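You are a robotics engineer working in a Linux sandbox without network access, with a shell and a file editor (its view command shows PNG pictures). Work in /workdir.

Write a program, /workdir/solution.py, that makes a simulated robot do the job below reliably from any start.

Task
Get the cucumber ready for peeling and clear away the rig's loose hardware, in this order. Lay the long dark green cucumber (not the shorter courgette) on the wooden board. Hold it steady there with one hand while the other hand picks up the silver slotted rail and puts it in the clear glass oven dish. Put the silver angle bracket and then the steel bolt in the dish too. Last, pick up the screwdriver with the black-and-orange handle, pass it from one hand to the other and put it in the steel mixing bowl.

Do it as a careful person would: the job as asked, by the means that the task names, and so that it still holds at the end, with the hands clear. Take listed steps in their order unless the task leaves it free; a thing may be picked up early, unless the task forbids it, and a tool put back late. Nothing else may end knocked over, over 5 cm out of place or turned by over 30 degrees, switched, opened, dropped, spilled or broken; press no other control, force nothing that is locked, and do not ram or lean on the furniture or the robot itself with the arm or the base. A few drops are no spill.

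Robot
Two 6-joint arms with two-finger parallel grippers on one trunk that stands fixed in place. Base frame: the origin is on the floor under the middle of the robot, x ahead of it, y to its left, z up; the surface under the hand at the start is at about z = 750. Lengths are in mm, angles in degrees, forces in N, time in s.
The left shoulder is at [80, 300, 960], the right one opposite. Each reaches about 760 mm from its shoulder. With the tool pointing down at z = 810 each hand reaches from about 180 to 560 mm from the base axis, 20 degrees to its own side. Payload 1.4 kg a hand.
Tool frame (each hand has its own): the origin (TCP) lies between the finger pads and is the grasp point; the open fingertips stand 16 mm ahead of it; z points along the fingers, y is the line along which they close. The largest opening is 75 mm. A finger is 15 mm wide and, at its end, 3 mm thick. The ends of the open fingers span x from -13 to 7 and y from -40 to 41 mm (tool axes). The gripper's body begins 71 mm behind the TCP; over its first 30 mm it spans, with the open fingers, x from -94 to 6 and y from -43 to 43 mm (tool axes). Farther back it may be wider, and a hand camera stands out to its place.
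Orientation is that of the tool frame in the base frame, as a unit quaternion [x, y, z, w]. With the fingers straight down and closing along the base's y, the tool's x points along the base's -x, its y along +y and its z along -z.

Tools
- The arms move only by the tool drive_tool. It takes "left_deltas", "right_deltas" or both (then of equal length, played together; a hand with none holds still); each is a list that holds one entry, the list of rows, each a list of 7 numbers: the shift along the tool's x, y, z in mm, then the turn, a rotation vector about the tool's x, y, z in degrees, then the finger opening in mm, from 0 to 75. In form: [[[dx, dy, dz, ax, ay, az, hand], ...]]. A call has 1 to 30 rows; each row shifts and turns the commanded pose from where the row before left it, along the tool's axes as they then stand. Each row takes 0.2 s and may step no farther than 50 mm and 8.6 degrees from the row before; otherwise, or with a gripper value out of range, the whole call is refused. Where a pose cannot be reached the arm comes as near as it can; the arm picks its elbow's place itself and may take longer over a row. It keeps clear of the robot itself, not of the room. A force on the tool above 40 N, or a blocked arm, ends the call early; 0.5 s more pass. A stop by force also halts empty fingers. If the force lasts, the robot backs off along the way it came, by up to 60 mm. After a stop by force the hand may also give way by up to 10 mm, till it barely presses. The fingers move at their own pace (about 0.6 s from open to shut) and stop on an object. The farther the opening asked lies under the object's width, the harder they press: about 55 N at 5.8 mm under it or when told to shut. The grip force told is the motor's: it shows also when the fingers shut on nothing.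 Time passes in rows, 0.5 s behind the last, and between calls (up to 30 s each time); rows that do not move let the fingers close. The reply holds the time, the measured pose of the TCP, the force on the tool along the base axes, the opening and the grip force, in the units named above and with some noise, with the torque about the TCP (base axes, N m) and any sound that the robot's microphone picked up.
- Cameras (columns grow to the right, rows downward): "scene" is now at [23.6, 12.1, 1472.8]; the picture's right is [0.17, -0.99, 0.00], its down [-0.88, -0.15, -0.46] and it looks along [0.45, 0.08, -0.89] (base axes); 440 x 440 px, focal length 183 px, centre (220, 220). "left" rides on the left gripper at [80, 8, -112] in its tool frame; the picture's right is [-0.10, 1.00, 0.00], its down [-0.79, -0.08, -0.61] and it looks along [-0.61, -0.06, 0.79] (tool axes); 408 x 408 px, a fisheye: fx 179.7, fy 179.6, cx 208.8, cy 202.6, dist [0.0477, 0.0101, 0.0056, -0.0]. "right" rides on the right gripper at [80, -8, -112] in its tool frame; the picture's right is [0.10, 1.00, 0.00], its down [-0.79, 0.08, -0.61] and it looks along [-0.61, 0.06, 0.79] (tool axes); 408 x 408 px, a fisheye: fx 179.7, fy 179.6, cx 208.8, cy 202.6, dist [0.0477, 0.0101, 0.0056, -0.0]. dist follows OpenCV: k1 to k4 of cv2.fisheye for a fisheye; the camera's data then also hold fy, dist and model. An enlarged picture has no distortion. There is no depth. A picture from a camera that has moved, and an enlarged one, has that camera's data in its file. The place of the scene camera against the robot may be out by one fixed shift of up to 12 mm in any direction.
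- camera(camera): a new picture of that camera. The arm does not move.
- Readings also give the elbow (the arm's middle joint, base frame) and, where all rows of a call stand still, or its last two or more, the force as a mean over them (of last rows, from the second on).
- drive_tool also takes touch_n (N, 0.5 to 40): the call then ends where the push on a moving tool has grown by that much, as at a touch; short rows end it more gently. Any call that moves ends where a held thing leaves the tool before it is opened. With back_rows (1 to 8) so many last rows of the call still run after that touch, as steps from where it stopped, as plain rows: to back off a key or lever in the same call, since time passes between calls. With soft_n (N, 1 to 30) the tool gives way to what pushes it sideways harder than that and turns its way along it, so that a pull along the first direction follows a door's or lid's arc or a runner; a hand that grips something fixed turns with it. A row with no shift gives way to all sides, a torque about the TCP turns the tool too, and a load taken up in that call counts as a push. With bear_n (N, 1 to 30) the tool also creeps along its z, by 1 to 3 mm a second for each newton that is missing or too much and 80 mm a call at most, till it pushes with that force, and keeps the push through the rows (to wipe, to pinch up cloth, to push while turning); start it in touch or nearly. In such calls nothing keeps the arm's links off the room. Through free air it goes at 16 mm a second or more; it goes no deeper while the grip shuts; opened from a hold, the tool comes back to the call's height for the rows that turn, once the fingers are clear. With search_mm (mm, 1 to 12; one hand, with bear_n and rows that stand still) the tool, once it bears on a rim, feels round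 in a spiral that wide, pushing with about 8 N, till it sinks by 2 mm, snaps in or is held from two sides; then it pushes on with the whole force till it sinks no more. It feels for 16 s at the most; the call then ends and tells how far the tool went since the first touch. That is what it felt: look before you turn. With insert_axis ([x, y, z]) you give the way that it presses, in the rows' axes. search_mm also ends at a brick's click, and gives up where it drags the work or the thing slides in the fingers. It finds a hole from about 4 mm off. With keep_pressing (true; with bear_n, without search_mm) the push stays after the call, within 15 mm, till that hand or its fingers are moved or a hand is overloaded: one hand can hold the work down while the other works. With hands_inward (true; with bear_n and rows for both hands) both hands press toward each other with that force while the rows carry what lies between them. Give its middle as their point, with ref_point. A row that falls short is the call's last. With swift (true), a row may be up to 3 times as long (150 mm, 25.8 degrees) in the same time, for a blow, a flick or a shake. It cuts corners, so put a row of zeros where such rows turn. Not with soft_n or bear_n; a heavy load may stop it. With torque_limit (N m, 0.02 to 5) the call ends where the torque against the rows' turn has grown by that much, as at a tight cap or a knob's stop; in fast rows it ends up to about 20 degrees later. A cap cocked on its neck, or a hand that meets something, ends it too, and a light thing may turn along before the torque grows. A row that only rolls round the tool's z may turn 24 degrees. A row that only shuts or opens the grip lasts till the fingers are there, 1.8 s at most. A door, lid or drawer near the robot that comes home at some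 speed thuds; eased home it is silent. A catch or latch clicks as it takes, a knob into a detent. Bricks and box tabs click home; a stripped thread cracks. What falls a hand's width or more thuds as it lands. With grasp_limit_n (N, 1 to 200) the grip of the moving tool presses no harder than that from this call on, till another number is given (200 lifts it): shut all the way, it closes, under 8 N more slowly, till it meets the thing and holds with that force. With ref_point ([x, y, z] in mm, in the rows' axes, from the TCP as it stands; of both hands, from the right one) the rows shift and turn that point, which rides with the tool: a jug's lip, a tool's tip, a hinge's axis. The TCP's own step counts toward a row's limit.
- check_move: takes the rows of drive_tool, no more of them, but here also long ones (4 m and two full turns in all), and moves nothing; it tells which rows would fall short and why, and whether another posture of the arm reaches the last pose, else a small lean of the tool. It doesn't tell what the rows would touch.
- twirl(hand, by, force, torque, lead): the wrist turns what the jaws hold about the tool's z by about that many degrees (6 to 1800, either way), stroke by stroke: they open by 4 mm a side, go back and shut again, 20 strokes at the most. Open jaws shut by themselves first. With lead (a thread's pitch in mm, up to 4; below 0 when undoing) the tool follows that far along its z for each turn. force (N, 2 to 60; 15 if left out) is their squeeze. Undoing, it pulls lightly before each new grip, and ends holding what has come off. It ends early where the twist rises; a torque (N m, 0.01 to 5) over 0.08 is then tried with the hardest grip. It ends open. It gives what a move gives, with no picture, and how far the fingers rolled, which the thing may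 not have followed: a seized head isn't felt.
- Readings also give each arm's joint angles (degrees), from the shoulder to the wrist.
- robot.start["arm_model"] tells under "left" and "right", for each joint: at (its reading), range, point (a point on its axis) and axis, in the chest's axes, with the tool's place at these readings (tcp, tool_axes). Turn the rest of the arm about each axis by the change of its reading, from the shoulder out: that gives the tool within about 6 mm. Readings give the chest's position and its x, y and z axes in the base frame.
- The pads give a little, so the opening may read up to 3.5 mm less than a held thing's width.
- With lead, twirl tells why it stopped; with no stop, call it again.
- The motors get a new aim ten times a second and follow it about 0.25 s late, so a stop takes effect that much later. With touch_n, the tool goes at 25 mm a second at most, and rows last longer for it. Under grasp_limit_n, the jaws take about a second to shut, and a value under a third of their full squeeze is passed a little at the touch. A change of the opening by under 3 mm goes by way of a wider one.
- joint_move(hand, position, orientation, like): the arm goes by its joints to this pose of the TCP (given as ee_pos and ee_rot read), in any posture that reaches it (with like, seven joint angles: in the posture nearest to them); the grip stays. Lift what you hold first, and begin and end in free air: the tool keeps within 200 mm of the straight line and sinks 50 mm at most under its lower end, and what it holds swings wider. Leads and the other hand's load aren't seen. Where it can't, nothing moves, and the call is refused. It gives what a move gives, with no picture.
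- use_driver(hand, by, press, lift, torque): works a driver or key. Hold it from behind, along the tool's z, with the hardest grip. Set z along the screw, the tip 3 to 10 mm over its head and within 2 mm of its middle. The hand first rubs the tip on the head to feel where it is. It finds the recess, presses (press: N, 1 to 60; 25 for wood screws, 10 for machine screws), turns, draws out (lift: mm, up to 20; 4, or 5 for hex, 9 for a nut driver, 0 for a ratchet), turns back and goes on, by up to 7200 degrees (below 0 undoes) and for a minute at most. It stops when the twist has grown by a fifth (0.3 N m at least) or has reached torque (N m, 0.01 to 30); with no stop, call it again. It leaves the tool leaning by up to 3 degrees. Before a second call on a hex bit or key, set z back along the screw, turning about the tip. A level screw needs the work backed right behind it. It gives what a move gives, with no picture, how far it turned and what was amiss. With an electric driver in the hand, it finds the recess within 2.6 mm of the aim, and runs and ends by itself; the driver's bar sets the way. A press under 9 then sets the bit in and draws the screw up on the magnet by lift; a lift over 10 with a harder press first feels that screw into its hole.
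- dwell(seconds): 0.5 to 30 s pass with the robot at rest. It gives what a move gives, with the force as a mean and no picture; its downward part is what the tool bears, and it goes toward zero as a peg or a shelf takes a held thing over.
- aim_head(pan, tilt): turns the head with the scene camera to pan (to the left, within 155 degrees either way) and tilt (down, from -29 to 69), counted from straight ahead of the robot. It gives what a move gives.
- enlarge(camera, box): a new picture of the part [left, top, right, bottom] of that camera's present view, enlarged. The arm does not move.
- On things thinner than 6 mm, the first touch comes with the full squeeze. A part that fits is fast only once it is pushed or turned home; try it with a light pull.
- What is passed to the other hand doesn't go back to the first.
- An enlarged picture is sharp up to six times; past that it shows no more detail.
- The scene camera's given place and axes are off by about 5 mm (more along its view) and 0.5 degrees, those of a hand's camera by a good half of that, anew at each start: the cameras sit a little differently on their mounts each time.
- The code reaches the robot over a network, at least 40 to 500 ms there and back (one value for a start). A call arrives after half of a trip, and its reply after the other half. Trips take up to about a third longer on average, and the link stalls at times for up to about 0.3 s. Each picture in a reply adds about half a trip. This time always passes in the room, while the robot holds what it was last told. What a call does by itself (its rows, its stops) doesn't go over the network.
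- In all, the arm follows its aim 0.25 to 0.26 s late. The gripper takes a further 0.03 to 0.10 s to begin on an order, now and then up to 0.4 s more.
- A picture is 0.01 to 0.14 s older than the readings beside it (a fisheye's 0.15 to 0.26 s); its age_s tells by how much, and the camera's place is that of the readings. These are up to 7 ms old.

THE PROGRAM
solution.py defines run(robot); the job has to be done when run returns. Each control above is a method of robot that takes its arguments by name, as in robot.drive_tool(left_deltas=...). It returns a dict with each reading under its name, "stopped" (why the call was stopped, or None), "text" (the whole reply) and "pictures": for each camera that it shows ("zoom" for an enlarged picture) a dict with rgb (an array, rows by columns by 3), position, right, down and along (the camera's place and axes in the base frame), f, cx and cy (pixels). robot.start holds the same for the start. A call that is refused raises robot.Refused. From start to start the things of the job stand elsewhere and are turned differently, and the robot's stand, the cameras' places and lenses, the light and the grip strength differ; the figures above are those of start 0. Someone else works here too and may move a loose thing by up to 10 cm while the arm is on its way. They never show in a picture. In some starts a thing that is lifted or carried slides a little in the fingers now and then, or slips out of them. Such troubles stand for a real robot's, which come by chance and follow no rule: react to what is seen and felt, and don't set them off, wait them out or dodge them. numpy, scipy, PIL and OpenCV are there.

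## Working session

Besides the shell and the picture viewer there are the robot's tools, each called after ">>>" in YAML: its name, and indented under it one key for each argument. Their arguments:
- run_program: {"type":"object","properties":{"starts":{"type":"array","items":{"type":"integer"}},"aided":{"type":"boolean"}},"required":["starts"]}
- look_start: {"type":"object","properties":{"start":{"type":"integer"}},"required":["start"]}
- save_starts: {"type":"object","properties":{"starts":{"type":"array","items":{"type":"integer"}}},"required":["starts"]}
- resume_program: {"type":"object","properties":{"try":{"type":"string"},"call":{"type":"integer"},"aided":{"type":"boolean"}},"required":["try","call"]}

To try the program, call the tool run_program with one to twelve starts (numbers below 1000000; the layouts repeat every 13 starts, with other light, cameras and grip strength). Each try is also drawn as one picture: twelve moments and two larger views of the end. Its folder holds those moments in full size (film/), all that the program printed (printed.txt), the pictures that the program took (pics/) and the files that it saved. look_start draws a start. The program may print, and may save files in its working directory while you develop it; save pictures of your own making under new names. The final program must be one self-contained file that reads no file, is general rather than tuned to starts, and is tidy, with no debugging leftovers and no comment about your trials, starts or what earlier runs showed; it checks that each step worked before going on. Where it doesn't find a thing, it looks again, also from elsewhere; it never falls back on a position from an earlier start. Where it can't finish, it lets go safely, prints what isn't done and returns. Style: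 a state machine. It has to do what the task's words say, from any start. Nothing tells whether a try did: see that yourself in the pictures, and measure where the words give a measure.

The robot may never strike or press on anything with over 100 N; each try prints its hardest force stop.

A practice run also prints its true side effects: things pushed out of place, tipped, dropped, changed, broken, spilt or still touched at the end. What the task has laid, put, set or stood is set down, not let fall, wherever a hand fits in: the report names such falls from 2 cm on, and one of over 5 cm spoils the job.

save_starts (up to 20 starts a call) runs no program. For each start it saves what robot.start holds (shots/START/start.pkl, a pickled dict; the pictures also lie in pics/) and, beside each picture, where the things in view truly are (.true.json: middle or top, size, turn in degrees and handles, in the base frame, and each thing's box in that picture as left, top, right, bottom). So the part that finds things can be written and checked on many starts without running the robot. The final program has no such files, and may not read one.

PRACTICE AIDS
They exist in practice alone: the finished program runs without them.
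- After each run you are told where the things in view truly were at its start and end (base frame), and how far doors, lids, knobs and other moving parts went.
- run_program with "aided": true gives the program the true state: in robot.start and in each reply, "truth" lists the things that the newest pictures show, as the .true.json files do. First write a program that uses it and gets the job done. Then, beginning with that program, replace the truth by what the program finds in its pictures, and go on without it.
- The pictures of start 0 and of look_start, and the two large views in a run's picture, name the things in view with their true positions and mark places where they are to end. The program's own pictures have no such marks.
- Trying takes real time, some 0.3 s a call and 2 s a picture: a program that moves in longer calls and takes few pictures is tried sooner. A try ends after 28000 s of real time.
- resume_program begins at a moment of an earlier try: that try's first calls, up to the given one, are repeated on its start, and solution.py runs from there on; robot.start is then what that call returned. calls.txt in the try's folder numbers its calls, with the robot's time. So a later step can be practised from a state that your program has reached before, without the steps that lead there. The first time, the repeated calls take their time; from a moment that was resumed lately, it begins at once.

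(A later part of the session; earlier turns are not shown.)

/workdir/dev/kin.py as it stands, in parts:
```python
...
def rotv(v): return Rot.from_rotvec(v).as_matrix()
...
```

>>> run_program:
  starts: [0,1,5]

```text
start 0: the program ran to its end; ended at 88 s after 64 calls; force stops 0; side effects: none; picture: runs/003_start0/film.png
truly, at the start (base frame, mm): cucumber middle [330.0, 365.0, 774.0], turned 39.0 degrees; board top [470.0, 20.0, 772.0], turned 180.0 degrees; slotted rail middle [481.0, -222.0, 760.0], turned 90.0 degrees; oven dish middle [680.0, -266.0, 780.0], turned 96.0 degrees; angle bracket middle [480.0, -253.0, 770.0], turned 90.0 degrees; bolt middle [341.0, -147.0, 759.0], turned -145.0 degrees; cross screwdriver middle [450.0, -330.0, 765.0], turned -180.0 degrees; steel mixing bowl middle [710.0, 200.0, 800.0], turned 90.0 degrees; bottle gourd middle [382.0, -502.0, 794.0], turned 151.0 degrees; wooden board middle [470.0, 20.0, 761.0], turned 180.0 degrees; sizing gauge middle [350.0, 630.0, 868.0], turned 90.0 degrees; gauge plunger middle [350.0, 630.0, 1057.0], slid to -0.0 (shut 0.0, open 123.0); produce tray middle [740.0, 435.0, 759.0], turned -179.0 degrees; courgette middle [750.0, 395.0, 776.0], turned 178.0 degrees; aubergine middle [740.0, 475.0, 794.0], turned -177.0 degrees
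truly, at the end (base frame, mm): cucumber middle [330.0, 365.0, 774.0], turned 39.0 degrees; board top [470.0, 20.0, 772.0], turned 180.0 degrees; slotted rail middle [481.0, -222.0, 760.0], turned 90.0 degrees; oven dish middle [680.0, -266.0, 780.0], turned 96.0 degrees; angle bracket middle [480.0, -253.0, 770.0], turned 90.0 degrees; bolt middle [341.0, -147.0, 759.0], turned -145.0 degrees; cross screwdriver middle [450.0, -330.0, 765.0], turned -180.0 degrees; steel mixing bowl middle [710.0, 200.0, 800.0], turned 90.0 degrees; bottle gourd middle [382.0, -502.0, 794.0], turned 151.0 degrees; wooden board middle [470.0, 20.0, 761.0], turned 180.0 degrees; sizing gauge middle [350.0, 630.0, 868.0], turned 90.0 degrees; gauge plunger middle [350.0, 630.0, 1057.0], slid to -0.0 (shut 0.0, open 123.0); produce tray middle [740.0, 435.0, 759.0], turned -179.0 degrees; courgette middle [750.0, 395.0, 776.0], turned 178.0 degrees; aubergine middle [740.0, 475.0, 794.0], turned -177.0 degrees
truly, parts that move: gauge plunger slides from 0 (shut) to 123 (open) mm: -0 at the start, -0 to -0 on the way, -0 at the end
00.  900.] err [-0.8 -1.1  1.9] [ 0.  -0.2  0.2] F [-4.3, -0.8, -0.1] None t 12.0
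right cmd [ 420. -220.  900.] err [-0.7 -2.3  0.5] [ 0.3 -0.2  0.3] F [-4.4, -1.2, -0.8] None t 13.9
right cmd [ 420. -220.  840.] err [ 0.3 -1.5  4.2] [ 0.2 -0.3  0.3] F [0.3, -0.4, 2.4] None t 15.7
right cmd [ 420. -220.  900.] err [-2.7 -1.5 -5.2] [0.1 1.  0.2] F [-0.2, -1.1, -1.7] None t 17.4
right cmd [ 420. -220.  840.] err [ 0.  -0.5  7.5] [ 0.3 -0.3  0.2] F [1.7, 0.7, 1.7] None t 19.2
right cmd [ 420. -220.  840.] err [-0.9 -1.7 -1.7] [-0.   0.6 -0.4] F [3.6, 0.2, -1.1] None t 21.9
right cmd [ 420. -220.  840.] err [-1.1 -0.4 -2.8] [-0.1  0.7 -0.5] F [3.0, 0.1, -0.3] None t 24.7
right cmd [ 420. -220.  840.] err [0.1 1.2 1.7] [ 0.1 -0.1  0.7] F [-3.1, 0.0, -0.2] None t 28.7
right cmd [ 420. -220.  840.] err [-1.9  0.3 -3.1] [-0.2  0.9  0.7] F [3.4, 1.4, -0.6] None t 31.9
right cmd [ 300. -170.  830.] err [ 0.4 -2.4 -1.9] [ 0.   0.8 -0.5] F [3.4, 1.3, -0.9] None t 35.0
right cmd [ 520. -170.  850.] err [-0.5  1.8  5. ] [ 0.5 -0.1  0. ] F [-8.0, -2.2, -0.4] None t 37.7
right cmd [ 660. -250.  900.] err [-1.5  1.3  4.6] [ 0.  -0.2 -0.1] F [-6.4, -0.6, -0.5] None t 40.1
right cmd [ 660. -250.  900.] err [-0.3 -1.2 -7.4] [ 0.2  0.8 -0.2] F [7.5, 1.4, 0.2] None t 44.0
right cmd [ 400. -300.  900.] err [ 1.9 -0.1 -1.4] [-0.5  0.5  0.6] F [2.3, 1.4, -0.4] None t 48.2
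right cmd [400. -40. 950.] err [ 3.  -1.5  0.5] [-0.4 -0.7  0. ] F [1.7, 0.1, 1.4] None t 51.3
right cmd [ 400. -300.  900.] err [3.7 2.5 3.8] [ 0.5 -0.5  0.3] F [4.3, 0.5, 1.5] None t 54.4
left cmd [350. 330. 900.] err [-3.7  2.1  2.4] [0.1 0.1 0. ] F [-2.2, 0.1, 1.0] None t 56.8
left cmd [350. 330. 850.] err [ 1.6 -2.1  3.7] [ 0.3 -0.8 -0.7] F [-1.4, -0.8, 2.0] None t 59.3
left cmd [300. 300. 850.] err [2.4 1.5 0.1] [ 0.   0.2 -0.1] F [3.4, 1.3, -0.4] None t 62.2
left cmd [300. 300. 850.] err [ 1.5  0.7 -0.3] [-0.3  0.2  0.6] F [3.2, 0.5, -0.4] None t 68.7
left cmd [450.  30. 870.] err [0.8 0.3 4.8] [-0.6 -0.2 -0.1] F [-2.3, 1.7, -0.6] None t 72.4
left cmd [450. 200. 930.] err [-0.2 -1.7 -4. ] [-0.2  0.4 -0. ] F [5.2, -0.5, 0.7] None t 75.1
left cmd [640. 200. 930.] err [-2.1 -1.   3.8] [-0.1 -0.1 -0.3] F [-12.0, 2.3, -2.4] None t 77.7
left cmd [400. 300. 900.] err [ 3.7 -1.2 -2.5] [0.3 0.2 0.1] F [5.3, -0.7, -0.6] None t 80.7
left cmd [400.  40. 950.] err [2.2 2.2 0.2] [ 0.3 -0.1  0.1] F [4.1, -0.3, 0.5] None t 83.8
left cmd [400. 300. 900.] err [ 2.9 -3.   2.9] [-0.2 -0.5  0.1] F [1.0, -0.5, 1.6] None t 87.2

start 1: the program ran to its end; ended at 84 s after 64 calls; force stops 0; side effects: none; picture: runs/003_start1/film.png
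truly, at the start (base frame, mm): cucumber middle [264.0, 309.0, 774.0], turned 98.0 degrees; board top [420.0, 20.0, 772.0], turned 180.0 degrees; slotted rail middle [353.0, -141.0, 760.0], turned 86.0 degrees; oven dish middle [630.0, -250.0, 780.0], turned 90.0 degrees; angle bracket middle [307.0, -214.0, 770.0], turned -3.0 degrees; bolt middle [497.0, -152.0, 759.0], turned 4.0 degrees; cross screwdriver middle [326.0, -327.0, 765.0], turned -171.0 degrees; steel mixing bowl middle [660.0, 200.0, 800.0], turned 90.0 degrees; bottle gourd middle [332.0, -502.0, 794.0], turned 151.0 degrees; wooden board middle [420.0, 20.0, 761.0], turned 180.0 degrees; courgette middle [700.0, 395.0, 776.0], turned 178.0 degrees; produce tray middle [690.0, 435.0, 759.0], turned -179.0 degrees; sizing gauge middle [300.0, 630.0, 868.0], turned 90.0 degrees; aubergine middle [690.0, 475.0, 794.0], turned -177.0 degrees; gauge plunger middle [300.0, 630.0, 1057.0], slid to -0.0 (shut 0.0, open 123.0)
truly, at the end (base frame, mm): cucumber middle [264.0, 309.0, 774.0], turned 98.0 degrees; board top [420.0, 20.0, 772.0], turned 180.0 degrees; slotted rail middle [353.0, -141.0, 760.0], turned 86.0 degrees; oven dish middle [630.0, -250.0, 780.0], turned 90.0 degrees; angle bracket middle [307.0, -214.0, 770.0], turned -3.0 degrees; bolt middle [497.0, -152.0, 759.0], turned 4.0 degrees; cross screwdriver middle [326.0, -327.0, 765.0], turned -171.0 degrees; steel mixing bowl middle [660.0, 200.0, 800.0], turned 90.0 degrees; bottle gourd middle [332.0, -502.0, 794.0], turned 151.0 degrees; wooden board middle [420.0, 20.0, 761.0], turned 180.0 degrees; courgette middle [700.0, 395.0, 776.0], turned 178.0 degrees; produce tray middle [690.0, 435.0, 759.0], turned -179.0 degrees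; sizing gauge middle [300.0, 630.0, 868.0], turned 90.0 degrees; aubergine middle [690.0, 475.0, 794.0], turned -177.0 degrees
truly, parts that move: gauge plunger slides from 0 (shut) to 123 (open) mm: -0 at the start, -0 to -0 on the way, -0 at the end
err [-2.  -0.9  1.3] [0.  0.1 0.2] F [-4.7, 0.0, -2.0] None t 11.2
right cmd [ 420. -220.  900.] err [ 0.3 -1.9  2.7] [ 0.2 -0.3  0.2] F [-4.1, -2.1, -1.0] None t 13.0
right cmd [ 420. -220.  840.] err [ 2.4 -1.2  5.3] [ 0.2 -0.5  0.2] F [1.9, -0.3, 2.4] None t 14.7
right cmd [ 420. -220.  900.] err [-0.8 -1.4 -4.9] [0.  0.8 0.1] F [3.6, -0.5, -1.1] None t 16.4
right cmd [ 420. -220.  840.] err [ 1.7 -1.   5.5] [ 0.2 -0.5  0.1] F [1.3, -0.9, 1.7] None t 18.1
right cmd [ 420. -220.  840.] err [ 0.2 -1.  -1.5] [-0.1  0.5 -0.7] F [2.8, 0.9, 0.9] None t 20.7
right cmd [ 420. -220.  840.] err [-0.5 -1.9 -3.1] [-0.2  0.8 -0.6] F [3.8, 1.0, -0.7] None t 23.4
right cmd [ 420. -220.  840.] err [-0.4  0.8  1.8] [ 0.  -0.1  0.7] F [2.2, 1.0, -0.8] None t 27.2
right cmd [ 420. -220.  840.] err [ 0.   1.3 -3. ] [-0.   0.7  0.7] F [3.5, 1.4, -1.4] None t 30.2
right cmd [ 300. -170.  830.] err [ 0.3 -2.  -1.1] [-0.1  0.5 -0.7] F [2.2, 0.6, -0.3] None t 33.3
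right cmd [ 520. -170.  850.] err [-0.6  2.7  3.6] [ 0.4 -0.1 -0.2] F [-9.4, -2.3, -0.9] None t 35.9
right cmd [ 660. -250.  900.] err [-1.7  1.6  2.2] [ 0.   0.2 -0.1] F [4.2, -0.3, -0.4] None t 38.2
right cmd [ 660. -250.  900.] err [-1.1 -1.7 -9.4] [ 0.3  1.1 -0.2] F [6.2, 1.0, -0.7] None t 42.1
right cmd [ 400. -300.  900.] err [ 2.1  0.4 -2.9] [-0.5  0.2  0.5] F [3.7, -0.5, 0.1] None t 46.2
right cmd [400. -40. 950.] err [ 0.8 -2.1 -2.9] [-0.5  0.2 -0.1] F [4.3, -0.4, -0.3] None t 49.2
right cmd [ 400. -300.  900.] err [1.9 2.9 3.1] [ 0.5 -0.3 -0.1] F [1.2, 0.8, 1.3] None t 52.3
left cmd [350. 330. 900.] err [-3.7  0.9  0.4] [-0.2  0.1 -0.1] F [-3.1, -0.4, -0.9] None t 54.5
left cmd [350. 330. 850.] err [ 1.7 -0.8  3.7] [ 0.  -0.5 -0.5] F [0.3, -0.5, 1.6] None t 57.0
left cmd [300. 300. 850.] err [ 1.8  0.7 -0.6] [-0.2  0.  -0.3] F [2.5, 0.1, 0.3] None t 59.9
left cmd [300. 300. 850.] err [ 1.4  0.4 -1. ] [-0.3  0.2  0.4] F [2.3, 0.5, -1.1] None t 66.2
left cmd [450.  30. 870.] err [0.2 1.7 4.3] [-0.3 -0.1 -0. ] F [-5.5, 3.2, -1.2] None t 69.9
left cmd [450. 200. 930.] err [ 2.4 -1.8 -3.6] [-0.2  0.2  0.1] F [4.3, -1.3, -0.3] None t 72.3
left cmd [640. 200. 930.] err [-2.8 -3.1  2.9] [-0.3  0.3  0. ] F [-3.7, -0.3, -0.1] None t 74.7
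left cmd [400. 300. 900.] err [ 2.5 -1.2 -2.4] [ 0.2 -0.1  0.3] F [4.5, -0.9, -0.4] None t 77.7
left cmd [400.  40. 950.] err [ 2.3  0.7 -0.8] [ 0.4 -0.   0.4] F [2.3, 0.8, 0.9] None t 80.7
left cmd [400. 300. 900.] err [ 1.7 -2.   2.3] [-0.3 -0.5 -0.1] F [1.1, -1.0, 1.0] None t 83.8

start 5: the program ran to its end; ended at 83 s after 64 calls; force stops 0; side effects: none; picture: runs/003_start5/film.png
truly, at the start (base frame, mm): cucumber middle [338.0, 263.0, 774.0], turned 41.0 degrees; board top [470.0, -30.0, 772.0], turned 180.0 degrees; slotted rail middle [481.0, -272.0, 760.0], turned 90.0 degrees; oven dish middle [664.0, -361.0, 780.0], turned 88.0 degrees; angle bracket middle [500.0, -321.0, 770.0], turned 82.0 degrees; bolt middle [422.0, -216.0, 759.0], turned -15.0 degrees; cross screwdriver middle [450.0, -380.0, 765.0], turned -180.0 degrees; steel mixing bowl middle [710.0, 150.0, 800.0], turned 90.0 degrees; bottle gourd middle [382.0, -552.0, 794.0], turned 151.0 degrees; sizing gauge middle [350.0, 580.0, 868.0], turned 90.0 degrees; wooden board middle [470.0, -30.0, 761.0], turned 180.0 degrees; gauge plunger middle [350.0, 580.0, 1057.0], slid to -0.0 (shut 0.0, open 123.0); produce tray middle [740.0, 385.0, 759.0], turned -179.0 degrees; courgette middle [750.0, 345.0, 776.0], turned 178.0 degrees; aubergine middle [740.0, 425.0, 794.0], turned -177.0 degrees
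truly, at the end (base frame, mm): cucumber middle [338.0, 263.0, 774.0], turned 41.0 degrees; board top [470.0, -30.0, 772.0], turned 180.0 degrees; slotted rail middle [481.0, -272.0, 760.0], turned 90.0 degrees; oven dish middle [664.0, -361.0, 780.0], turned 88.0 degrees; angle bracket middle [500.0, -321.0, 770.0], turned 82.0 degrees; bolt middle [422.0, -216.0, 759.0], turned -15.0 degrees; cross screwdriver middle [450.0, -380.0, 765.0], turned -180.0 degrees; steel mixing bowl middle [710.0, 150.0, 800.0], turned 90.0 degrees; bottle gourd middle [382.0, -552.0, 794.0], turned 151.0 degrees; sizing gauge middle [350.0, 580.0, 868.0], turned 90.0 degrees; wooden board middle [470.0, -30.0, 761.0], turned 180.0 degrees; produce tray middle [740.0, 385.0, 759.0], turned -179.0 degrees; courgette middle [750.0, 345.0, 776.0], turned 178.0 degrees; aubergine middle [740.0, 425.0, 794.0], turned -177.0 degrees
truly, parts that move: gauge plunger slides from 0 (shut) to 123 (open) mm: -0 at the start, -0 to -0 on the way, -0 at the end
-300.  900.] err [-0.3 -0.8  1.1] [-0.2 -0.3  0.2] F [-4.9, -0.7, -0.6] None t 10.7
right cmd [ 420. -220.  900.] err [ 0.2 -0.3  2.8] [ 0.  -0.3  0.2] F [-5.5, -1.6, -1.6] None t 12.5
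right cmd [ 420. -220.  840.] err [1.6 0.5 6.1] [ 0.1 -0.6  0.1] F [-0.5, -0.9, 0.4] None t 14.1
right cmd [ 420. -220.  900.] err [-2.4 -0.1 -5.1] [-0.2  1.1  0.1] F [-1.2, 0.2, -2.9] None t 15.7
right cmd [ 420. -220.  840.] err [2.4 0.5 5.5] [ 0.1 -0.6  0. ] F [-2.0, -1.1, 2.1] None t 17.4
right cmd [ 420. -220.  840.] err [ 0.1 -1.7 -2.9] [-0.4  0.6 -0.8] F [5.1, 0.6, -1.1] None t 20.0
right cmd [ 420. -220.  840.] err [ 0.  -1.9 -2.5] [-0.2  0.9 -0.4] F [4.9, 0.1, 0.5] None t 22.6
right cmd [ 420. -220.  840.] err [0.3 0.5 1.2] [ 0.  -0.1  0.5] F [-3.6, -0.2, 0.2] None t 26.4
right cmd [ 420. -220.  840.] err [-0.6  0.8 -3.8] [-0.1  0.8  0.7] F [3.9, 1.7, -0.9] None t 29.4
right cmd [ 300. -170.  830.] err [-0.6 -0.4 -2. ] [-0.2  0.7 -0.2] F [3.4, 1.1, -2.0] None t 32.4
right cmd [ 520. -170.  850.] err [0.1 2.  3.2] [ 0.4 -0.6  0.2] F [-5.4, -1.6, 0.2] None t 35.0
right cmd [ 660. -250.  900.] err [0.6 0.8 7.8] [ 0.1 -0.3 -0.1] F [-8.0, -1.1, -0.9] None t 37.2
right cmd [ 660. -250.  900.] err [-0.3 -1.7 -9.1] [-0.1  1.1 -0.1] F [7.9, 2.7, -0.7] None t 41.2
right cmd [ 400. -300.  900.] err [ 1.9  0.4 -2. ] [-0.2  0.3  0.5] F [7.2, 1.2, 0.4] None t 45.1
right cmd [400. -40. 950.] err [ 2.6  0.8 -0.3] [-0.7 -0.4  0. ] F [3.6, -0.6, -0.4] None t 48.1
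right cmd [ 400. -300.  900.] err [0.8 2.7 0.3] [ 0.2 -0.2 -0.2] F [3.9, 0.6, 1.1] None t 51.1
left cmd [350. 330. 900.] err [-3.3  1.2 -0.1] [ 0.1 -0.1 -0.1] F [-4.7, 0.9, -1.5] None t 53.4
left cmd [350. 330. 850.] err [ 1.9 -1.8  5.2] [ 0.  -0.7 -0.5] F [-0.2, -0.7, 2.0] None t 55.8
left cmd [300. 300. 850.] err [-0.1  0.1 -1.5] [-0.2  0.4 -0.2] F [1.3, 1.2, -0.3] None t 58.6
left cmd [300. 300. 850.] err [ 0.4  0.8 -0.6] [-0.3  0.1  0.7] F [4.1, -0.7, -1.9] None t 64.8
left cmd [450.  30. 870.] err [1.3 0.4 3.7] [-0.6 -0.5 -0. ] F [-4.1, 3.3, -0.4] None t 68.4
left cmd [450. 200. 930.] err [ 1.5 -2.9 -2.8] [-0.2  0.4  0.2] F [5.1, -1.5, 0.7] None t 70.9
left cmd [640. 200. 930.] err [-4.8 -3.3  4. ] [-0.5  0.4 -0. ] F [-8.5, 1.0, -0.6] None t 73.3
left cmd [400. 300. 900.] err [ 3.  -0.1 -3.5] [0.2 0.1 0.3] F [4.4, -1.3, 0.0] None t 76.1
left cmd [400.  40. 950.] err [ 1.7  0.7 -2.5] [0.2 0.1 0.2] F [2.3, 0.2, 0.2] None t 79.1
left cmd [400. 300. 900.] err [ 3.1 -1.7  3. ] [-0.3 -0.6  0.1] F [4.4, -0.1, 1.9] None t 82.2
```

```bash
cd /workdir; ls runs/003_start0; cat > dev/geo.py <<'E'
import numpy as np, cv2
def proj(c,P):
    d=np.asarray(P,float)-c['position']
    x,y,z=d@c['right'],d@c['down'],d@c['along']
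    if c.get('model')=='fisheye':
        r=np.hypot(x,y)+1e-9;t=np.arctan2(r,z);k=c['dist'];t2=t*t
        s=t*(1+t2*(k[0]+t2*(k[1]+t2*(k[2]+t2*k[3]))))/r
        return np.stack([c['cx']+c['f']*x*s,c['cy']+c['fy']*y*s],-1)
    z=np.maximum(z,1e-3)
    return np.stack([c['cx']+c['f']*x/z,c['cy']+c['f']*y/z],-1)
def ortho(c,x0,x1,y0,y1,res=1.0,z=750,off=0.5):
    X,Y=np.meshgrid(np.arange(x1,x0,-res),np.arange(y1,y0,-res),indexing='ij')
    uv=proj(c,np.stack([X,Y,np.full_like(X,z)],-1)).astype(np.float32)-off
    im=cv2.remap(c['rgb'],uv[...,0],uv[...,1],cv2.INTER_LINEAR)
    h,w=c['rgb'].shape[:2]
    return im,(uv[...,0]>1)&(uv[...,0]<w-2)&(uv[...,1]>1)&(uv[...,1]<h-2)
E
python3 - <<'E'
import sys,pickle; sys.path.insert(0,'dev')
from geo import *
from PIL import Image
D=pickle.load(open('runs/003_start0/data.pkl','rb'))
M=None
for t in D['tiles']:
    im,m=ortho(t,130.,900.,-620.,620.)
    if M is None: M=np.zeros_like(im)
    M[m]=im[m];print(t['f'])
g=M.astype(np.float32)[...,:2].sum(2)+5
hp=cv2.GaussianBlur(np.log(g),(0,0),1.2)-cv2.GaussianBlur(np.log(g),(0,0),12)
H=np.clip(128+hp*2500,0,255).astype(np.uint8)
Image.fromarray(np.vstack([M,np.dstack([H]*3)])).save('view/a.png')
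E
```

```text
calls.txt
data.pkl
film
film.png
pics
printed.txt
solution.py
906.4
906.4
906.4
906.4
1090.1
1090.1
1090.1
1090.1
```

View /workdir/view/a.png

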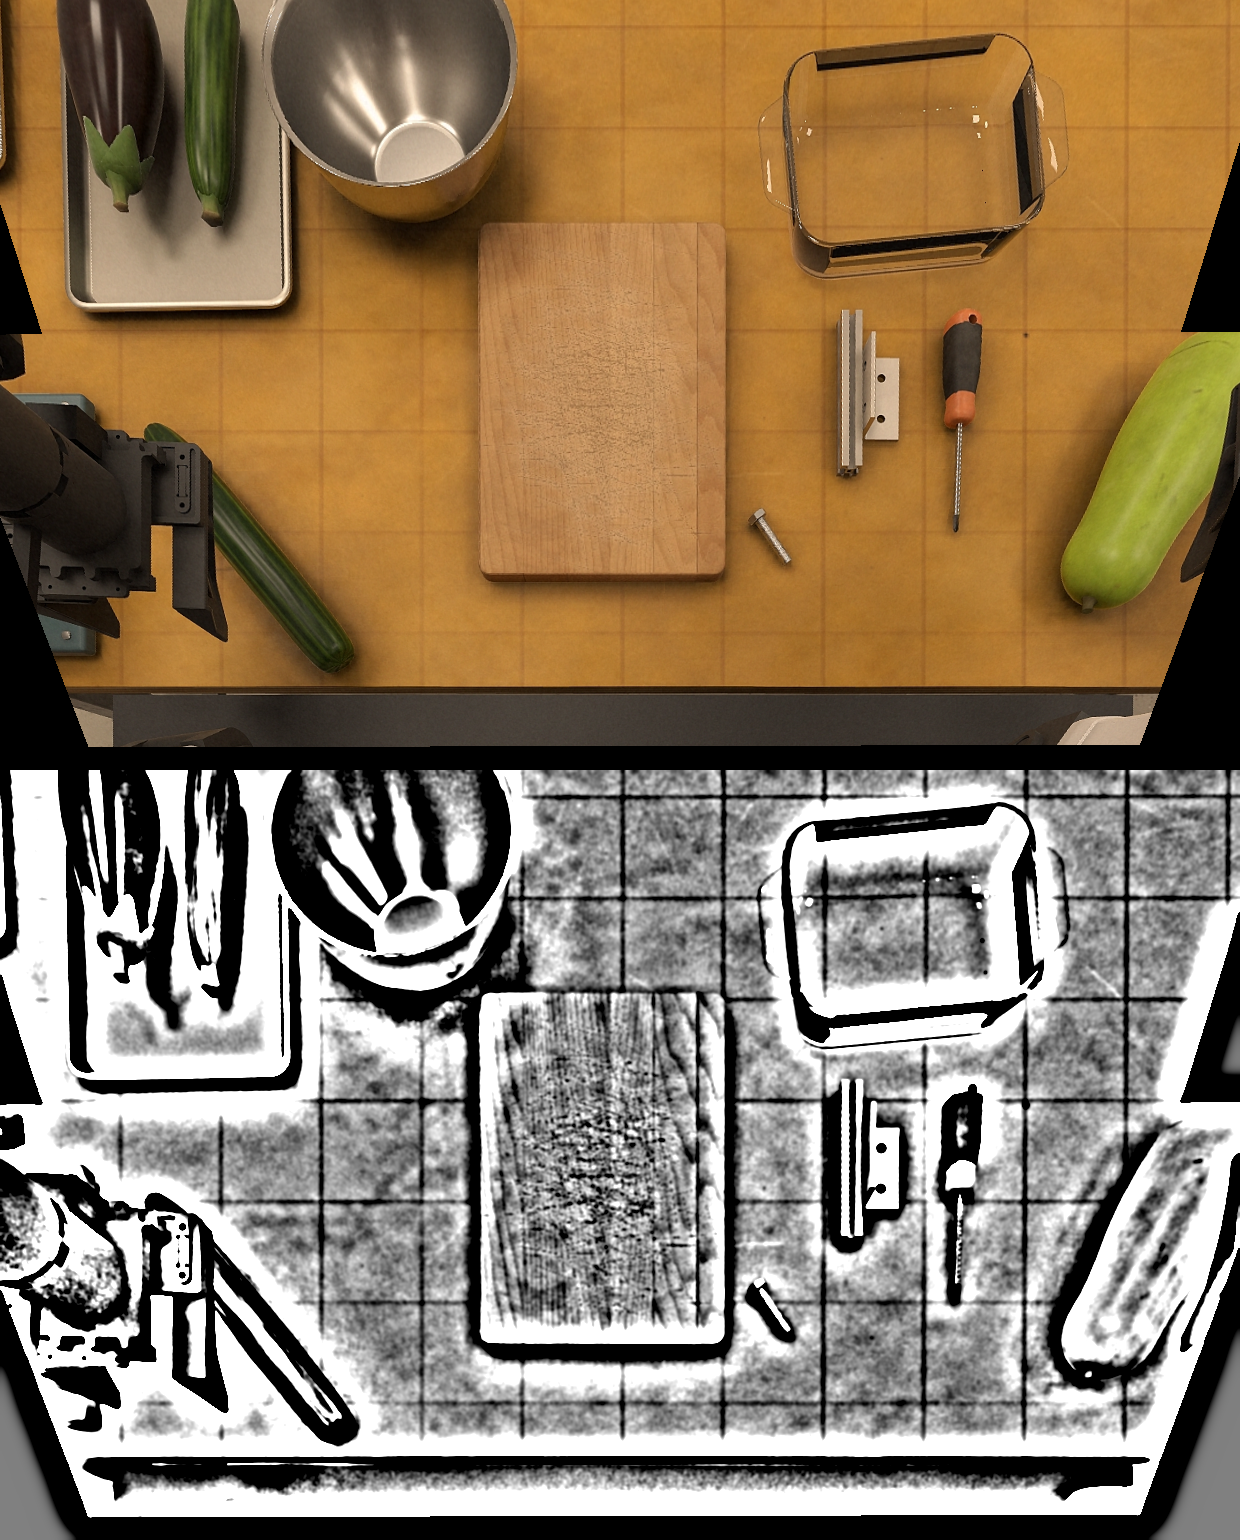

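```bash
cd /workdir; cat > dev/grid.py <<'E'
import numpy as np, cv2
from kin import rotv,logr
TABLE=750.;PITCH=100.
class View:
    def __init__(s,pic):
        s.rgb=pic['rgb'];s.p=np.array(pic['position'],float)
        U,_,V=np.linalg.svd(np.array([pic['right'],pic['down'],pic['along']],float).T);s.R=U@V
        s.f=np.array([pic['f'],pic.get('fy',pic['f'])]);s.c=np.array([pic['cx'],pic['cy']])-.5
        s.k=pic['dist'] if pic.get('model')=='fisheye' else None
    def project(s,P):
        d=(np.asarray(P,float)-s.p)@s.R
        if s.k is None: return s.c+s.f*d[...,:2]/np.maximum(d[...,2:],1e-3)
        r=np.hypot(d[...,0],d[...,1])+1e-9;t=np.arctan2(r,d[...,2]);t2=t*t;k=s.k
        return s.c+s.f*d[...,:2]*(t*(1+t2*(k[0]+t2*(k[1]+t2*(k[2]+t2*k[3]))))/r)[...,None]
    def sample(s,P):
        uv=s.project(P).astype(np.float32);h,w=s.rgb.shape[:2]
        ok=(uv[...,0]>1)&(uv[...,0]<w-2)&(uv[...,1]>1)&(uv[...,1]<h-2)
        return cv2.remap(s.rgb.astype(np.float32),uv[...,0],uv[...,1],cv2.INTER_LINEAR),ok
def plane(cx,cy,half,res,z=TABLE):
    a=np.arange(-half,half+res/2,res);X,Y=np.meshgrid(cx+a,cy+a,indexing='ij')
    return np.stack([X,Y,np.full_like(X,z)],-1)
def chroma(im):
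    l=np.log(im+4.);return np.stack([l[...,0]-l[...,1],l[...,1]-l[...,2]],-1)
def line_points(v,centre,half,res=1.5,dbg=None):
    P=plane(*centre[:2],half,res);im,ok=v.sample(P)
    d=P-v.p;dist=np.linalg.norm(d,axis=-1);gsd=dist**2/abs(v.p[2]-TABLE)/v.f[0]
    sm=cv2.GaussianBlur(im,(0,0),1.5);c=chroma(sm)
    ok&=gsd<4.5
    seed=ok&(c[...,1]>.6)&(c[...,0]>.15)&(c[...,0]<.7)
    if seed.sum()<500: return np.zeros((0,3)),np.zeros(0,int),np.zeros(0)
    m=np.median(c[seed],0)
    mask=ok&(abs(c[...,0]-m[0]-.02)<.11)&(c[...,1]>m[1]*.72)
    mask=cv2.erode(mask.astype(np.uint8),np.ones((5,5))).astype(np.float32)
    g=np.log(im[...,1]+.5*im[...,0]+4)
    out=[]
    for ax in (0,1):
        G,M=(g,mask) if ax==1 else (g.T,mask.T)
        s1=cv2.GaussianBlur(np.ascontiguousarray(G),(0,1),1.0);k=4
        a,b=np.roll(s1,k,1)-s1,np.roll(s1,-k,1)-s1
        V=M*np.roll(M,k,1)*np.roll(M,-k,1)
        W=cv2.blur(V,(1,13));A=cv2.blur(a*V,(1,13))/(W+1e-6);B=cv2.blur(b*V,(1,13))/(W+1e-6)
        r=(A+B)/2;l,rr=np.roll(r,1,1),np.roll(r,-1,1)
        pk=(W>.75)&(r>=l)&(r>rr)&(np.minimum(A,B)>.018)&(r<.2)&(r>=cv2.dilate(r*(W>.75),np.ones((1,15))))
        pk[np.arange(len(pk))%4>0]=False
        i,j=np.nonzero(pk);o=np.clip(.5*(l-rr)[i,j]/np.minimum((l-2*r+rr)[i,j],-1e-6),-.5,.5)
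        Q=(P[i,j] if ax==1 else P[j,i]).copy();Q[:,ax]+=o*res
        out.append(((Q-v.p)@v.R,np.full(len(i),ax),np.minimum(r[i,j],.06)/.06))
        if dbg is not None: dbg.append((im,mask,Q,P))
    return [np.concatenate(x) for x in zip(*out)]
def fit_grid(p,R,rays,axis,wt,phase,pivot,sig_p,sig_r,scales=(20,14,9,6,4,2.5,1.5,1.5),x0=None):
    """pose = small motion x about pivot"""
    x=np.zeros(6) if x0 is None else np.array(x0,float);n=np.arange(len(axis))
    prior=np.r_[1/np.broadcast_to(sig_p,3),np.full(3,1/np.radians(sig_r))]**2
    for sc in scales:
        for _ in range(3):
            dR=rotv(x[3:]);pp=pivot+dR@(p-pivot)+x[:3];d=rays@(dR@R).T
            t=(TABLE-pp[2])/np.minimum(d[:,2],-1e-3);Q=pp+t[:,None]*d
            e=(Q[n,axis]-phase[axis]+PITCH/2)%PITCH-PITCH/2
            g=np.zeros((len(n),3));g[n,axis]=1;g[:,2]=-d[n,axis]/np.minimum(d[:,2],-1e-3)
            J=np.hstack([g,np.cross(Q-pivot-x[:3],g)])
            gain=np.linalg.norm(Q-pp,axis=1)/abs(pp[2]-TABLE)
            s=sc*gain/1.2
            w=wt/(1+(e/s)**2)**2/s**2/3
            H=J.T@(J*w[:,None])+np.diag(prior)
            x-=np.linalg.solve(H,J.T@(w*e)+prior*x)
    good=abs(e)<1.6*gain
    return x,pp,dR@R,dict(n=[int((good&(axis==a)).sum()) for a in (0,1)],frac=float((wt*good).sum()/(wt.sum()+1e-9)),rms=float(np.sqrt(np.mean(e[good]**2))) if good.any() else 9,sd=np.sqrt(np.diag(np.linalg.inv(H))),score=float((wt*good).sum()))
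def scene_fit(tiles):
    vs=[View(t) for t in tiles];pts=[]
    for v in vs:
        d=v.R@np.r_[(219.5-v.c)/v.f,1];c=v.p+d*(TABLE-v.p[2])/d[2]
        pts.append(line_points(v,c,260))
    rays,axis,wt=[np.concatenate(x) for x in zip(*pts)]
    v=vs[0];Q=v.p+rays@v.R.T
    phase=np.array([np.angle((wt*np.exp(2j*np.pi*Q[:,a]/PITCH))[axis==a].sum())*PITCH/2/np.pi for a in (0,1)])
    x,p,R,info=fit_grid(v.p,v.R,rays,axis,wt,phase,v.p,30,2)
    phase=phase-x[:2];p=p-np.r_[x[:2],0]
    return p,R,phase,x,info
E
cat > dev/a1.py <<'E'
import sys,pickle,time; sys.path.insert(0,'dev')
from grid import *
from kin import *
from scipy.spatial.transform import Rotation as Rot
np.set_printoptions(precision=1,suppress=True,linewidth=200)
for run in sys.argv[1:]:
    D=pickle.load(open(run+'/data.pkl','rb'))
    p,R,phase,x,info=scene_fit(D['tiles'])
    print(run,'scene dz',x[2].round(1),np.degrees(x[3:]).round(2),'phase',phase,info['n'],round(info['frac'],2),round(info['rms'],2))
    out=[]
    for h in D['hand']:
        t0=time.time();v=View(h['cam']);n=h['n'];tp=np.array(h['r'][n+'_ee_pos']);tR=Rot.from_quat(h['r'][n+'_ee_rot']).as_matrix()
        p0,R0=v.p.copy(),v.R.copy();x=None
        for it in range(2):
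            rays,axis,wt=line_points(v,v.p+.4*(tp-v.p),330)
            x,v.p,v.R,info=fit_grid(p0,R0,rays,axis,wt,phase,tp,12,4,x0=x,**({} if it==0 else dict(scales=(4,2.5,1.5,1.5))))
        q=np.array(h['r'][n+'_joint angles'])[[0,1,3,4,5,6]]
        out.append((n,q,tp,tR,x,info))
        if len(sys.argv)<3: print(n[0],tp.round(),q.round(),'dp',x[:3],'dr',np.degrees(x[3:]),info['n'],round(info['frac'],2),round(info['rms'],2),'sd',info['sd'][:3],round(time.time()-t0,2))
    pickle.dump(out,open(run+'/err.pkl','wb'))
E
python3 dev/a1.py runs/003_start0;python3 dev/a1.py runs/003_start1 runs/003_start5
```

```text
runs/003_start0 scene dz -0.8 [0.1 0.3 0. ] phase [-37.9  -0.8] [837, 906] 0.92 0.35
r [ 399. -301.  902.] [-0. 26. 90. 64. 90. -0.] dp [12.5 -0.5  2.2] dr [-1.3 -0.8 -3.1] [133, 142] 0.8 0.5 sd [0.8 0.5 0.4] 0.11
r [ 419. -222.  900.] [11. 32. 81. 66. 90. 10.] dp [13.  -0.7  2.1] dr [-1.3 -0.9 -3.1] [146, 148] 0.77 0.52 sd [0.9 0.7 0.5] 0.1
r [ 420. -222.  844.] [11. 36. 89. 55. 90. 11.] dp [12.9 -0.6  2.1] dr [-1.3 -0.9 -3.1] [79, 103] 0.83 0.41 sd [0.9 0.6 0.8] 0.12
r [ 417. -222.  895.] [11. 33. 81. 67. 90. 11.] dp [13.5 -0.5  1.6] dr [-1.5 -0.9 -3.1] [150, 143] 0.79 0.5 sd [0.9 0.6 0.5] 0.12
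r [ 420. -220.  848.] [11. 36. 88. 56. 90. 11.] dp [12.8 -0.9  2.7] dr [-1.2 -0.9 -3.1] [84, 102] 0.8 0.5 sd [1.  0.6 0.8] 0.12
r [ 419. -222.  838.] [ 16.  36.  90.  54.  90. -29.] dp [11.4 -1.1  2.4] dr [-1.5 -1.1 -3.2] [146, 141] 0.88 0.36 sd [0.6 0.4 0.4] 0.12
r [ 419. -220.  837.] [ 19.  31.  98.  51.  90. -71.] dp [10.7 -2.6  3.4] dr [-1.4 -1.2 -3.2] [101, 96] 0.8 0.47 sd [0.7 0.7 0.5] 0.15
r [ 420. -219.  842.] [11. 36. 88. 55. 90. 11.] dp [12.3  1.1  2.2] dr [-1.4 -1.1 -2.8] [79, 100] 0.75 0.49 sd [0.9 0.6 0.8] 0.12
r [ 418. -220.  837.] [ 6. 32. 98. 52. 90. 66.] dp [13.8 -0.5  1.3] dr [-1.4 -0.8 -2.7] [107, 120] 0.71 0.5 sd [0.6 0.5 0.5] 0.13
r [ 300. -172.  828.] [ 24.  19. 119.  43.  90.  24.] dp [14.2 -1.4  0.8] dr [-1.5 -1.3 -3.1] [114, 126] 0.82 0.44 sd [0.5 0.5 0.4] 0.1
r [ 520. -168.  855.] [15. 52. 58. 61. 92. 15.] dp [11.6  2.3  2.8] dr [-0.7 -0.6 -3. ] [86, 89] 0.75 0.61 sd [0.7 0.9 1. ] 0.09
r [ 658. -249.  905.] [ 6. 52. 53. 35. 94.  4.] dp [7.6 3.4 2.6] dr [ 1.  -0.4 -2.9] [67, 97] 0.56 0.95 sd [1.7 0.9 0.7] 0.1
r [ 660. -251.  893.] [ 10.  51.  61.  35.  96. -81.] dp [ 6.4 -1.3  1.1] dr [ 0.7 -0.7 -3.2] [149, 143] 0.72 0.59 sd [0.7 0.7 0.6] 0.11
r [ 402. -300.  899.] [ 0. 27. 89. 64. 90. -0.] dp [12.6  1.   2.2] dr [-1.5 -0.7 -2.7] [144, 136] 0.78 0.45 sd [0.8 0.6 0.4] 0.14
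r [403. -42. 950.] [ 17.  26. 100.  28.  34.  30.] dp [10.6 -2.7 -1.6] dr [-1.4  1.6 -2.2] [80, 57] 0.76 0.52 sd [1.6 1.3 0.7] 0.15
r [ 404. -298.  904.] [ 0. 27. 89. 64. 90. -0.] dp [12.1  1.3  2.4] dr [-1.2 -0.7 -2.8] [142, 141] 0.79 0.46 sd [0.8 0.6 0.4] 0.12
l [346. 332. 902.] [ -6.  16. 105.  60.  90.  -6.] dp [12.2 -2.8 -1.2] dr [ 2.5 -0.7 -0.8] [129, 159] 0.96 0.29 sd [0.8 0.9 0.5] 0.1
l [352. 328. 854.] [-10.  18. 113.  48.  90.  30.] dp [14.4 -3.3 -2. ] dr [ 2.6 -0.5 -1. ] [97, 123] 0.88 0.34 sd [0.7 0.8 0.5] 0.1
l [302. 302. 850.] [-11.   3. 133.  44.  90.  79.] dp [14.2  2.5 -2.5] dr [ 2.6 -0.6 -0.8] [122, 130] 0.94 0.33 sd [0.7 0.8 1. ] 0.13
l [302. 301. 850.] [ 10.   4. 131.  45.  90. -70.] dp [ 9.7 -1.5  1.8] dr [ 2.8 -1.2 -0.8] [86, 108] 0.96 0.29 sd [0.8 0.8 0.9] 0.13
l [451.  30. 875.] [32. 48. 60. 62. 89. 32.] dp [14.6 -6.  -2.6] dr [ 2.3 -2.3 -0.4] [101, 91] 0.94 0.34 sd [0.9 1.2 0.5] 0.14
l [450. 198. 926.] [14. 30. 77. 63. 92. 14.] dp [13.4 -6.4 -1. ] dr [ 2.5 -1.5 -0.5] [104, 129] 0.86 0.31 sd [1.4 0.8 1.2] 0.14
l [638. 199. 934.] [11. 48. 54. 39. 97.  8.] dp [ 2.6  0.4 -2.2] dr [-0.1 -1.4  1.3] [11, 29] 0.56 0.44 sd [6.5 7.  3.8] 0.14
l [404. 299. 898.] [ 0. 28. 89. 64. 90.  0.] dp [13.3 -5.2 -1.5] dr [ 2.6 -0.8 -1. ] [127, 148] 0.96 0.3 sd [0.8 0.7 0.5] 0.14
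l [402.  42. 950.] [ 16.  26. 100.  28.  34.  30.] dp [13.7 -9.2 -4.8] dr [ 2.7 -1.6  0.7] [70, 67] 0.96 0.28 sd [2.4 1.2 0.7] 0.14
l [403. 297. 903.] [ 0. 26. 89. 64. 90.  0.] dp [13.1 -5.5 -1.2] dr [ 2.5 -0.8 -1. ] [139, 145] 0.93 0.32 sd [0.9 0.7 0.5] 0.14
runs/003_start1 scene dz -9.6 [-0.   0.3 -0.5] phase [-1.8 -3.4] [905, 978] 0.93 0.44
runs/003_start5 scene dz -2.6 [0.2 0.1 0.3] phase [-53.6  44.5] [895, 870] 0.93 0.37
```

```bash
cd /workdir; python3 dev/a1.py runs/003_start1 | cut -c1-135;python3 dev/a1.py runs/003_start5 | cut -c1-135
```

```text
runs/003_start1 scene dz -9.6 [-0.   0.3 -0.5] phase [-1.8 -3.4] [905, 978] 0.93 0.44
r [ 398. -301.  901.] [-0. 26. 90. 64. 90. -0.] dp [-0.9 -4.9 -5.4] dr [ 0.1 -3.5 -0.9] [89, 133] 0.81 0.43 sd [1.2 0.9 0.7] 0.15
r [ 420. -222.  903.] [11. 32. 80. 67. 90. 11.] dp [-0.2 -2.4 -5.3] dr [ 0.6 -3.2 -1. ] [97, 155] 0.82 0.56 sd [1.3 1.  1.1] 0.13
r [ 422. -221.  845.] [11. 36. 88. 55. 90. 11.] dp [-0.3 -2.1 -5.1] dr [ 0.6 -3.3 -1. ] [92, 97] 0.85 0.62 sd [1.  0.8 1. ] 0.13
r [ 419. -221.  895.] [11. 34. 81. 67. 90. 11.] dp [-0.1 -1.9 -6. ] dr [ 0.4 -3.1 -1. ] [96, 142] 0.74 0.58 sd [1.2 1.  1. ] 0.17
r [ 422. -221.  846.] [11. 36. 88. 55. 90. 11.] dp [-0.5 -3.  -4.5] dr [ 0.7 -3.3 -0.9] [86, 99] 0.77 0.48 sd [1.  0.8 1. ] 0.14
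r [ 420. -221.  838.] [ 16.  36.  90.  55.  90. -29.] dp [-1.5  0.3 -5.4] dr [ 0.5 -3.2 -1. ] [106, 132] 0.85 0.57 sd [0.8 0.6 0.6] 0.1
r [ 420. -222.  837.] [ 19.  31.  98.  51.  90. -71.] dp [-3.1  1.2 -4.1] dr [ 0.6 -3.2 -1.1] [72, 130] 0.85 0.47 sd [0.7 0.9 0.8] 0.14
r [ 420. -219.  842.] [11. 36. 89. 55. 90. 11.] dp [-1.2 -0.6 -4.9] dr [ 0.7 -3.3 -0.6] [84, 100] 0.78 0.5 sd [1.1 0.7 1.1] 0.14
r [ 420. -219.  837.] [ 6. 32. 97. 52. 90. 66.] dp [-1.4 -3.5 -4.1] dr [ 0.4 -3.5 -0.7] [82, 149] 0.79 0.64 sd [0.7 0.5 0.7] 0.14
r [ 300. -172.  829.] [ 24.  19. 119.  43.  90.  25.] dp [-0.6  0.3 -5.7] dr [ 1.2 -3.2 -1. ] [74, 123] 0.94 0.57 sd [0.7 0.5 0.5] 0.14
r [ 519. -167.  854.] [16. 52. 58. 61. 92. 16.] dp [-1.2  0.6 -2.4] dr [ 1.1 -2.9 -0.7] [76, 111] 0.74 0.62 sd [1.2 0.7 0.9] 0.15
r [ 658. -248.  902.] [ 6. 52. 53. 35. 94.  4.] dp [-1.2 -1.2  4.8] dr [ 0.7 -2.4 -0.5] [61, 82] 0.78 1.06 sd [1.5 1.1 1.2] 0.14
r [ 659. -252.  891.] [ 10.  51.  61.  34.  96. -81.] dp [-4.4 -1.5  2.5] dr [ 0.6 -3.2 -0.9] [136, 189] 0.86 0.63 sd [0.7 0.9 0.5] 0.1
r [ 402. -300.  897.] [ 0. 27. 90. 63. 90. -0.] dp [-0.4 -3.3 -5.6] dr [ 0.  -3.3 -0.6] [92, 120] 0.76 0.6 sd [1.2 0.9 0.8] 0.14
r [401. -42. 947.] [ 17.  26. 100.  27.  34.  31.] dp [-1.7 -0.7 -1.4] dr [ 0.9 -2.  -0.4] [16, 22] 0.72 0.5 sd [5.4 4.8 1.7] 0.13
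r [ 402. -297.  903.] [ 0. 26. 89. 64. 90.  0.] dp [-0.5 -2.6 -5.3] dr [ 0.2 -3.5 -0.7] [97, 131] 0.78 0.5 sd [1.2 1.  0.7] 0.14
l [346. 331. 900.] [ -5.  16. 105.  59.  90.  -6.] dp [-0.4  1.5  0.3] dr [ 1.  -4.8  7.5] [131, 164] 0.91 0.35 sd [0.8 0.6 0.5] 0.14
l [352. 329. 854.] [-10.  19. 112.  48.  90.  30.] dp [0.3 3.4 0.7] dr [ 1.2 -5.   7.2] [104, 164] 0.85 0.33 sd [0.7 0.6 0.5] 0.14
l [302. 301. 849.] [-10.   3. 133.  44.  90.  79.] dp [-0.8  7.2  2.6] dr [ 1.4 -5.2  7.3] [92, 138] 0.85 0.3 sd [0.8 0.8 0.7] 0.12
l [301. 300. 849.] [ 10.   4. 131.  44.  90. -70.] dp [-4.1 -3.1  3. ] dr [ 0.1 -5.1  7.5] [77, 129] 0.86 0.29 sd [0.9 0.9 0.7] 0.12
l [450.  32. 874.] [31. 48. 61. 61. 89. 32.] dp [-1.7 -7.7  2.1] dr [-2.5 -3.9  7.4] [88, 107] 0.91 0.33 sd [0.9 1.3 0.4] 0.12
l [452. 198. 926.] [14. 31. 76. 63. 92. 14.] dp [-0.8 -6.   3.7] dr [-1.6 -5.   7.3] [85, 142] 0.82 0.45 sd [1.4 0.8 1. ] 0.12
l [637. 197. 933.] [12. 48. 54. 39. 97.  9.] dp [-3.6  3.8 -6.5] dr [ 3.2  1.  -0.7] [4, 26] 0.4 0.38 sd [ 6.5 10.6  9.8] 0.11
l [402. 299. 898.] [ 0. 27. 90. 63. 90.  1.] dp [-0.  -1.7  0.2] dr [ 0.6 -5.   7.2] [98, 143] 0.86 0.35 sd [1.  0.7 0.7] 0.11
l [402.  41. 949.] [ 17.  26. 100.  27.  34.  31.] dp [-5.2 -2.7  3.3] dr [-0.3  1.5  4.2] [32, 56] 0.69 0.46 sd [2.5 2.5 1.1] 0.11
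l [402. 298. 902.] [ 0. 26. 90. 64. 90.  0.] dp [-0.6 -2.   0.3] dr [ 0.5 -5.   7.2] [111, 137] 0.84 0.31 sd [0.9 0.7 0.7] 0.13
runs/003_start5 scene dz -2.6 [0.2 0.1 0.3] phase [-53.6  44.5] [895, 870] 0.93 0.37
r [ 400. -301.  901.] [-0. 26. 90. 63. 90. -0.] dp [-3.2 -7.   0. ] dr [-0.9  0.7  2.2] [179, 162] 0.93 0.3 sd [0.7 0.6 0.4] 0.11
r [ 420. -220.  903.] [11. 32. 80. 67. 90. 11.] dp [-3.2 -8.1 -0.2] dr [-1.1  0.6  2.3] [174, 136] 0.97 0.3 sd [0.7 0.6 0.4] 0.1
r [ 422. -220.  846.] [11. 36. 88. 55. 90. 11.] dp [-3.3 -8.4 -0.2] dr [-1.1  0.6  2.3] [110, 103] 0.96 0.42 sd [0.6 0.5 0.5] 0.09
r [ 418. -220.  895.] [11. 34. 81. 67. 90. 11.] dp [-2.7 -8.6 -0.8] dr [-1.1  0.6  2.2] [176, 138] 0.96 0.3 sd [0.6 0.6 0.4] 0.1
r [ 422. -220.  846.] [11. 36. 88. 55. 90. 11.] dp [-3.2 -7.6  0.2] dr [-1.1  0.7  2.3] [108, 107] 0.95 0.43 sd [0.6 0.5 0.6] 0.1
r [ 420. -222.  837.] [ 16.  36.  90.  55.  90. -29.] dp [ 0.2 -7.6 -2.2] dr [-1.4  1.2  2.1] [97, 132] 0.87 0.59 sd [0.6 0.7 0.5] 0.09
r [ 420. -222.  838.] [ 19.  31.  98.  52.  90. -71.] dp [-1.4 -6.2 -1. ] dr [-1.   0.5  2.1] [106, 126] 0.86 0.46 sd [0.6 0.9 0.4] 0.0
r [ 420. -220.  841.] [11. 36. 88. 55. 90. 11.] dp [-3.3 -6.4 -0.1] dr [-1.1  0.6  2.5] [104, 111] 0.96 0.44 sd [0.7 0.5 0.5] 0.11
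r [ 419. -219.  836.] [ 6. 32. 97. 52. 90. 66.] dp [-5.9 -6.3 -1.4] dr [-1.   1.   2.5] [116, 86] 0.96 0.24 sd [0.7 0.7 0.5] 0.11
r [ 299. -170.  828.] [ 24.  19. 119.  43.  90.  25.] dp [-1.6 -9.  -1.1] dr [-1.5  0.5  2.2] [124, 119] 0.93 0.28 sd [0.6 0.5 0.4] 0.1
r [ 520. -168.  853.] [15. 52. 58. 60. 92. 15.] dp [-4.4 -6.8 -1. ] dr [-1.6  0.9  2.4] [67, 54] 0.93 0.86 sd [0.8 1.2 0.9] 0.12
r [ 661. -249.  908.] [ 6. 52. 52. 35. 94.  4.] dp [-5.8 -6.  -5.5] dr [-2.2  0.9  1.3] [107, 83] 0.8 0.51 sd [1.  1.5 0.9] 0.1
r [ 660. -252.  891.] [ 10.  51.  61.  34.  96. -81.] dp [-3.8 -5.5 -4.5] dr [-2.   1.   1.7] [177, 191] 0.89 0.46 sd [0.6 0.6 0.5] 0.1
r [ 402. -300.  898.] [ 0. 27. 89. 64. 90. -0.] dp [-3.3 -5.6 -0.4] dr [-0.9  0.7  2.5] [181, 163] 0.88 0.29 sd [0.6 0.5 0.4] 0.13
r [403. -39. 950.] [ 17.  26. 100.  28.  35.  31.] dp [-1.4 -7.6 -6.7] dr [-1.5 -1.3  0.6] [81, 60] 0.99 0.29 sd [1.6 1.7 0.8] 0.12
r [ 401. -297.  900.] [ 0. 26. 90. 63. 90.  0.] dp [-3.6 -5.1 -0.2] dr [-0.8  0.8  2.4] [176, 159] 0.91 0.31 sd [0.7 0.5 0.4] 0.13
l [347. 331. 900.] [ -5.  16. 105.  59.  90.  -5.] dp [-0.2 -2.4 -2.8] dr [ 0.7  0.3 -0.5] [100, 138] 0.93 0.33 sd [0.9 0.7 0.6] 0.13
l [352. 328. 855.] [-10.  18. 112.  48.  90.  30.] dp [-2.  -2.7 -2.9] dr [ 0.6  0.5 -0.8] [119, 149] 0.9 0.3 sd [0.6 0.6 0.5] 0.13
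l [300. 300. 848.] [-10.   3. 133.  44.  90.  79.] dp [-6.3 -0.9 -3.4] dr [ 0.6  0.6 -0.6] [95, 107] 0.91 0.33 sd [0.8 1.  0.8] 0.13
l [300. 301. 849.] [ 10.   4. 132.  44.  90. -70.] dp [-0.8 -7.3 -2.7] dr [ 0.9  0.2 -0.5] [98, 125] 0.93 0.36 sd [0.7 0.6 0.6] 0.13
l [451.  30. 874.] [32. 48. 61. 61. 89. 32.] dp [ 1.2  0.5 -5.5] dr [ 1.6 -0.3 -0.5] [98, 103] 0.93 0.32 sd [1.  0.9 0.5] 0.13
l [452. 197. 927.] [14. 31. 76. 63. 92. 14.] dp [-0.8 -3.4 -3.6] dr [ 1.2  0.1 -0.6] [109, 137] 0.86 0.28 sd [1.1 1.  0.8] 0.14
l [635. 197. 934.] [12. 48. 54. 39. 97.  9.] dp [-0.2 -4.5 -3.2] dr [ 1.   0.6 -0.2] [9, 27] 0.58 0.44 sd [7.4 2.9 3. ] 0.12
l [403. 300. 896.] [ 0. 28. 89. 63. 90.  0.] dp [ 0.2 -4.1 -3.1] dr [ 0.8  0.4 -0.8] [155, 165] 0.95 0.31 sd [0.8 0.6 0.4] 0.13
l [402.  41. 948.] [ 17.  26. 100.  27.  34.  31.] dp [ 1.3 -5.3 -7.9] dr [ 1.5 -0.3  0. ] [82, 69] 0.97 0.35 sd [2.2 1.9 0.5] 0.13
l [403. 298. 903.] [ 0. 26. 89. 64. 90.  0.] dp [ 0.1 -4.3 -2.2] dr [ 0.6  0.2 -0.7] [150, 170] 0.93 0.32 sd [0.8 0.7 0.4] 0.13
```

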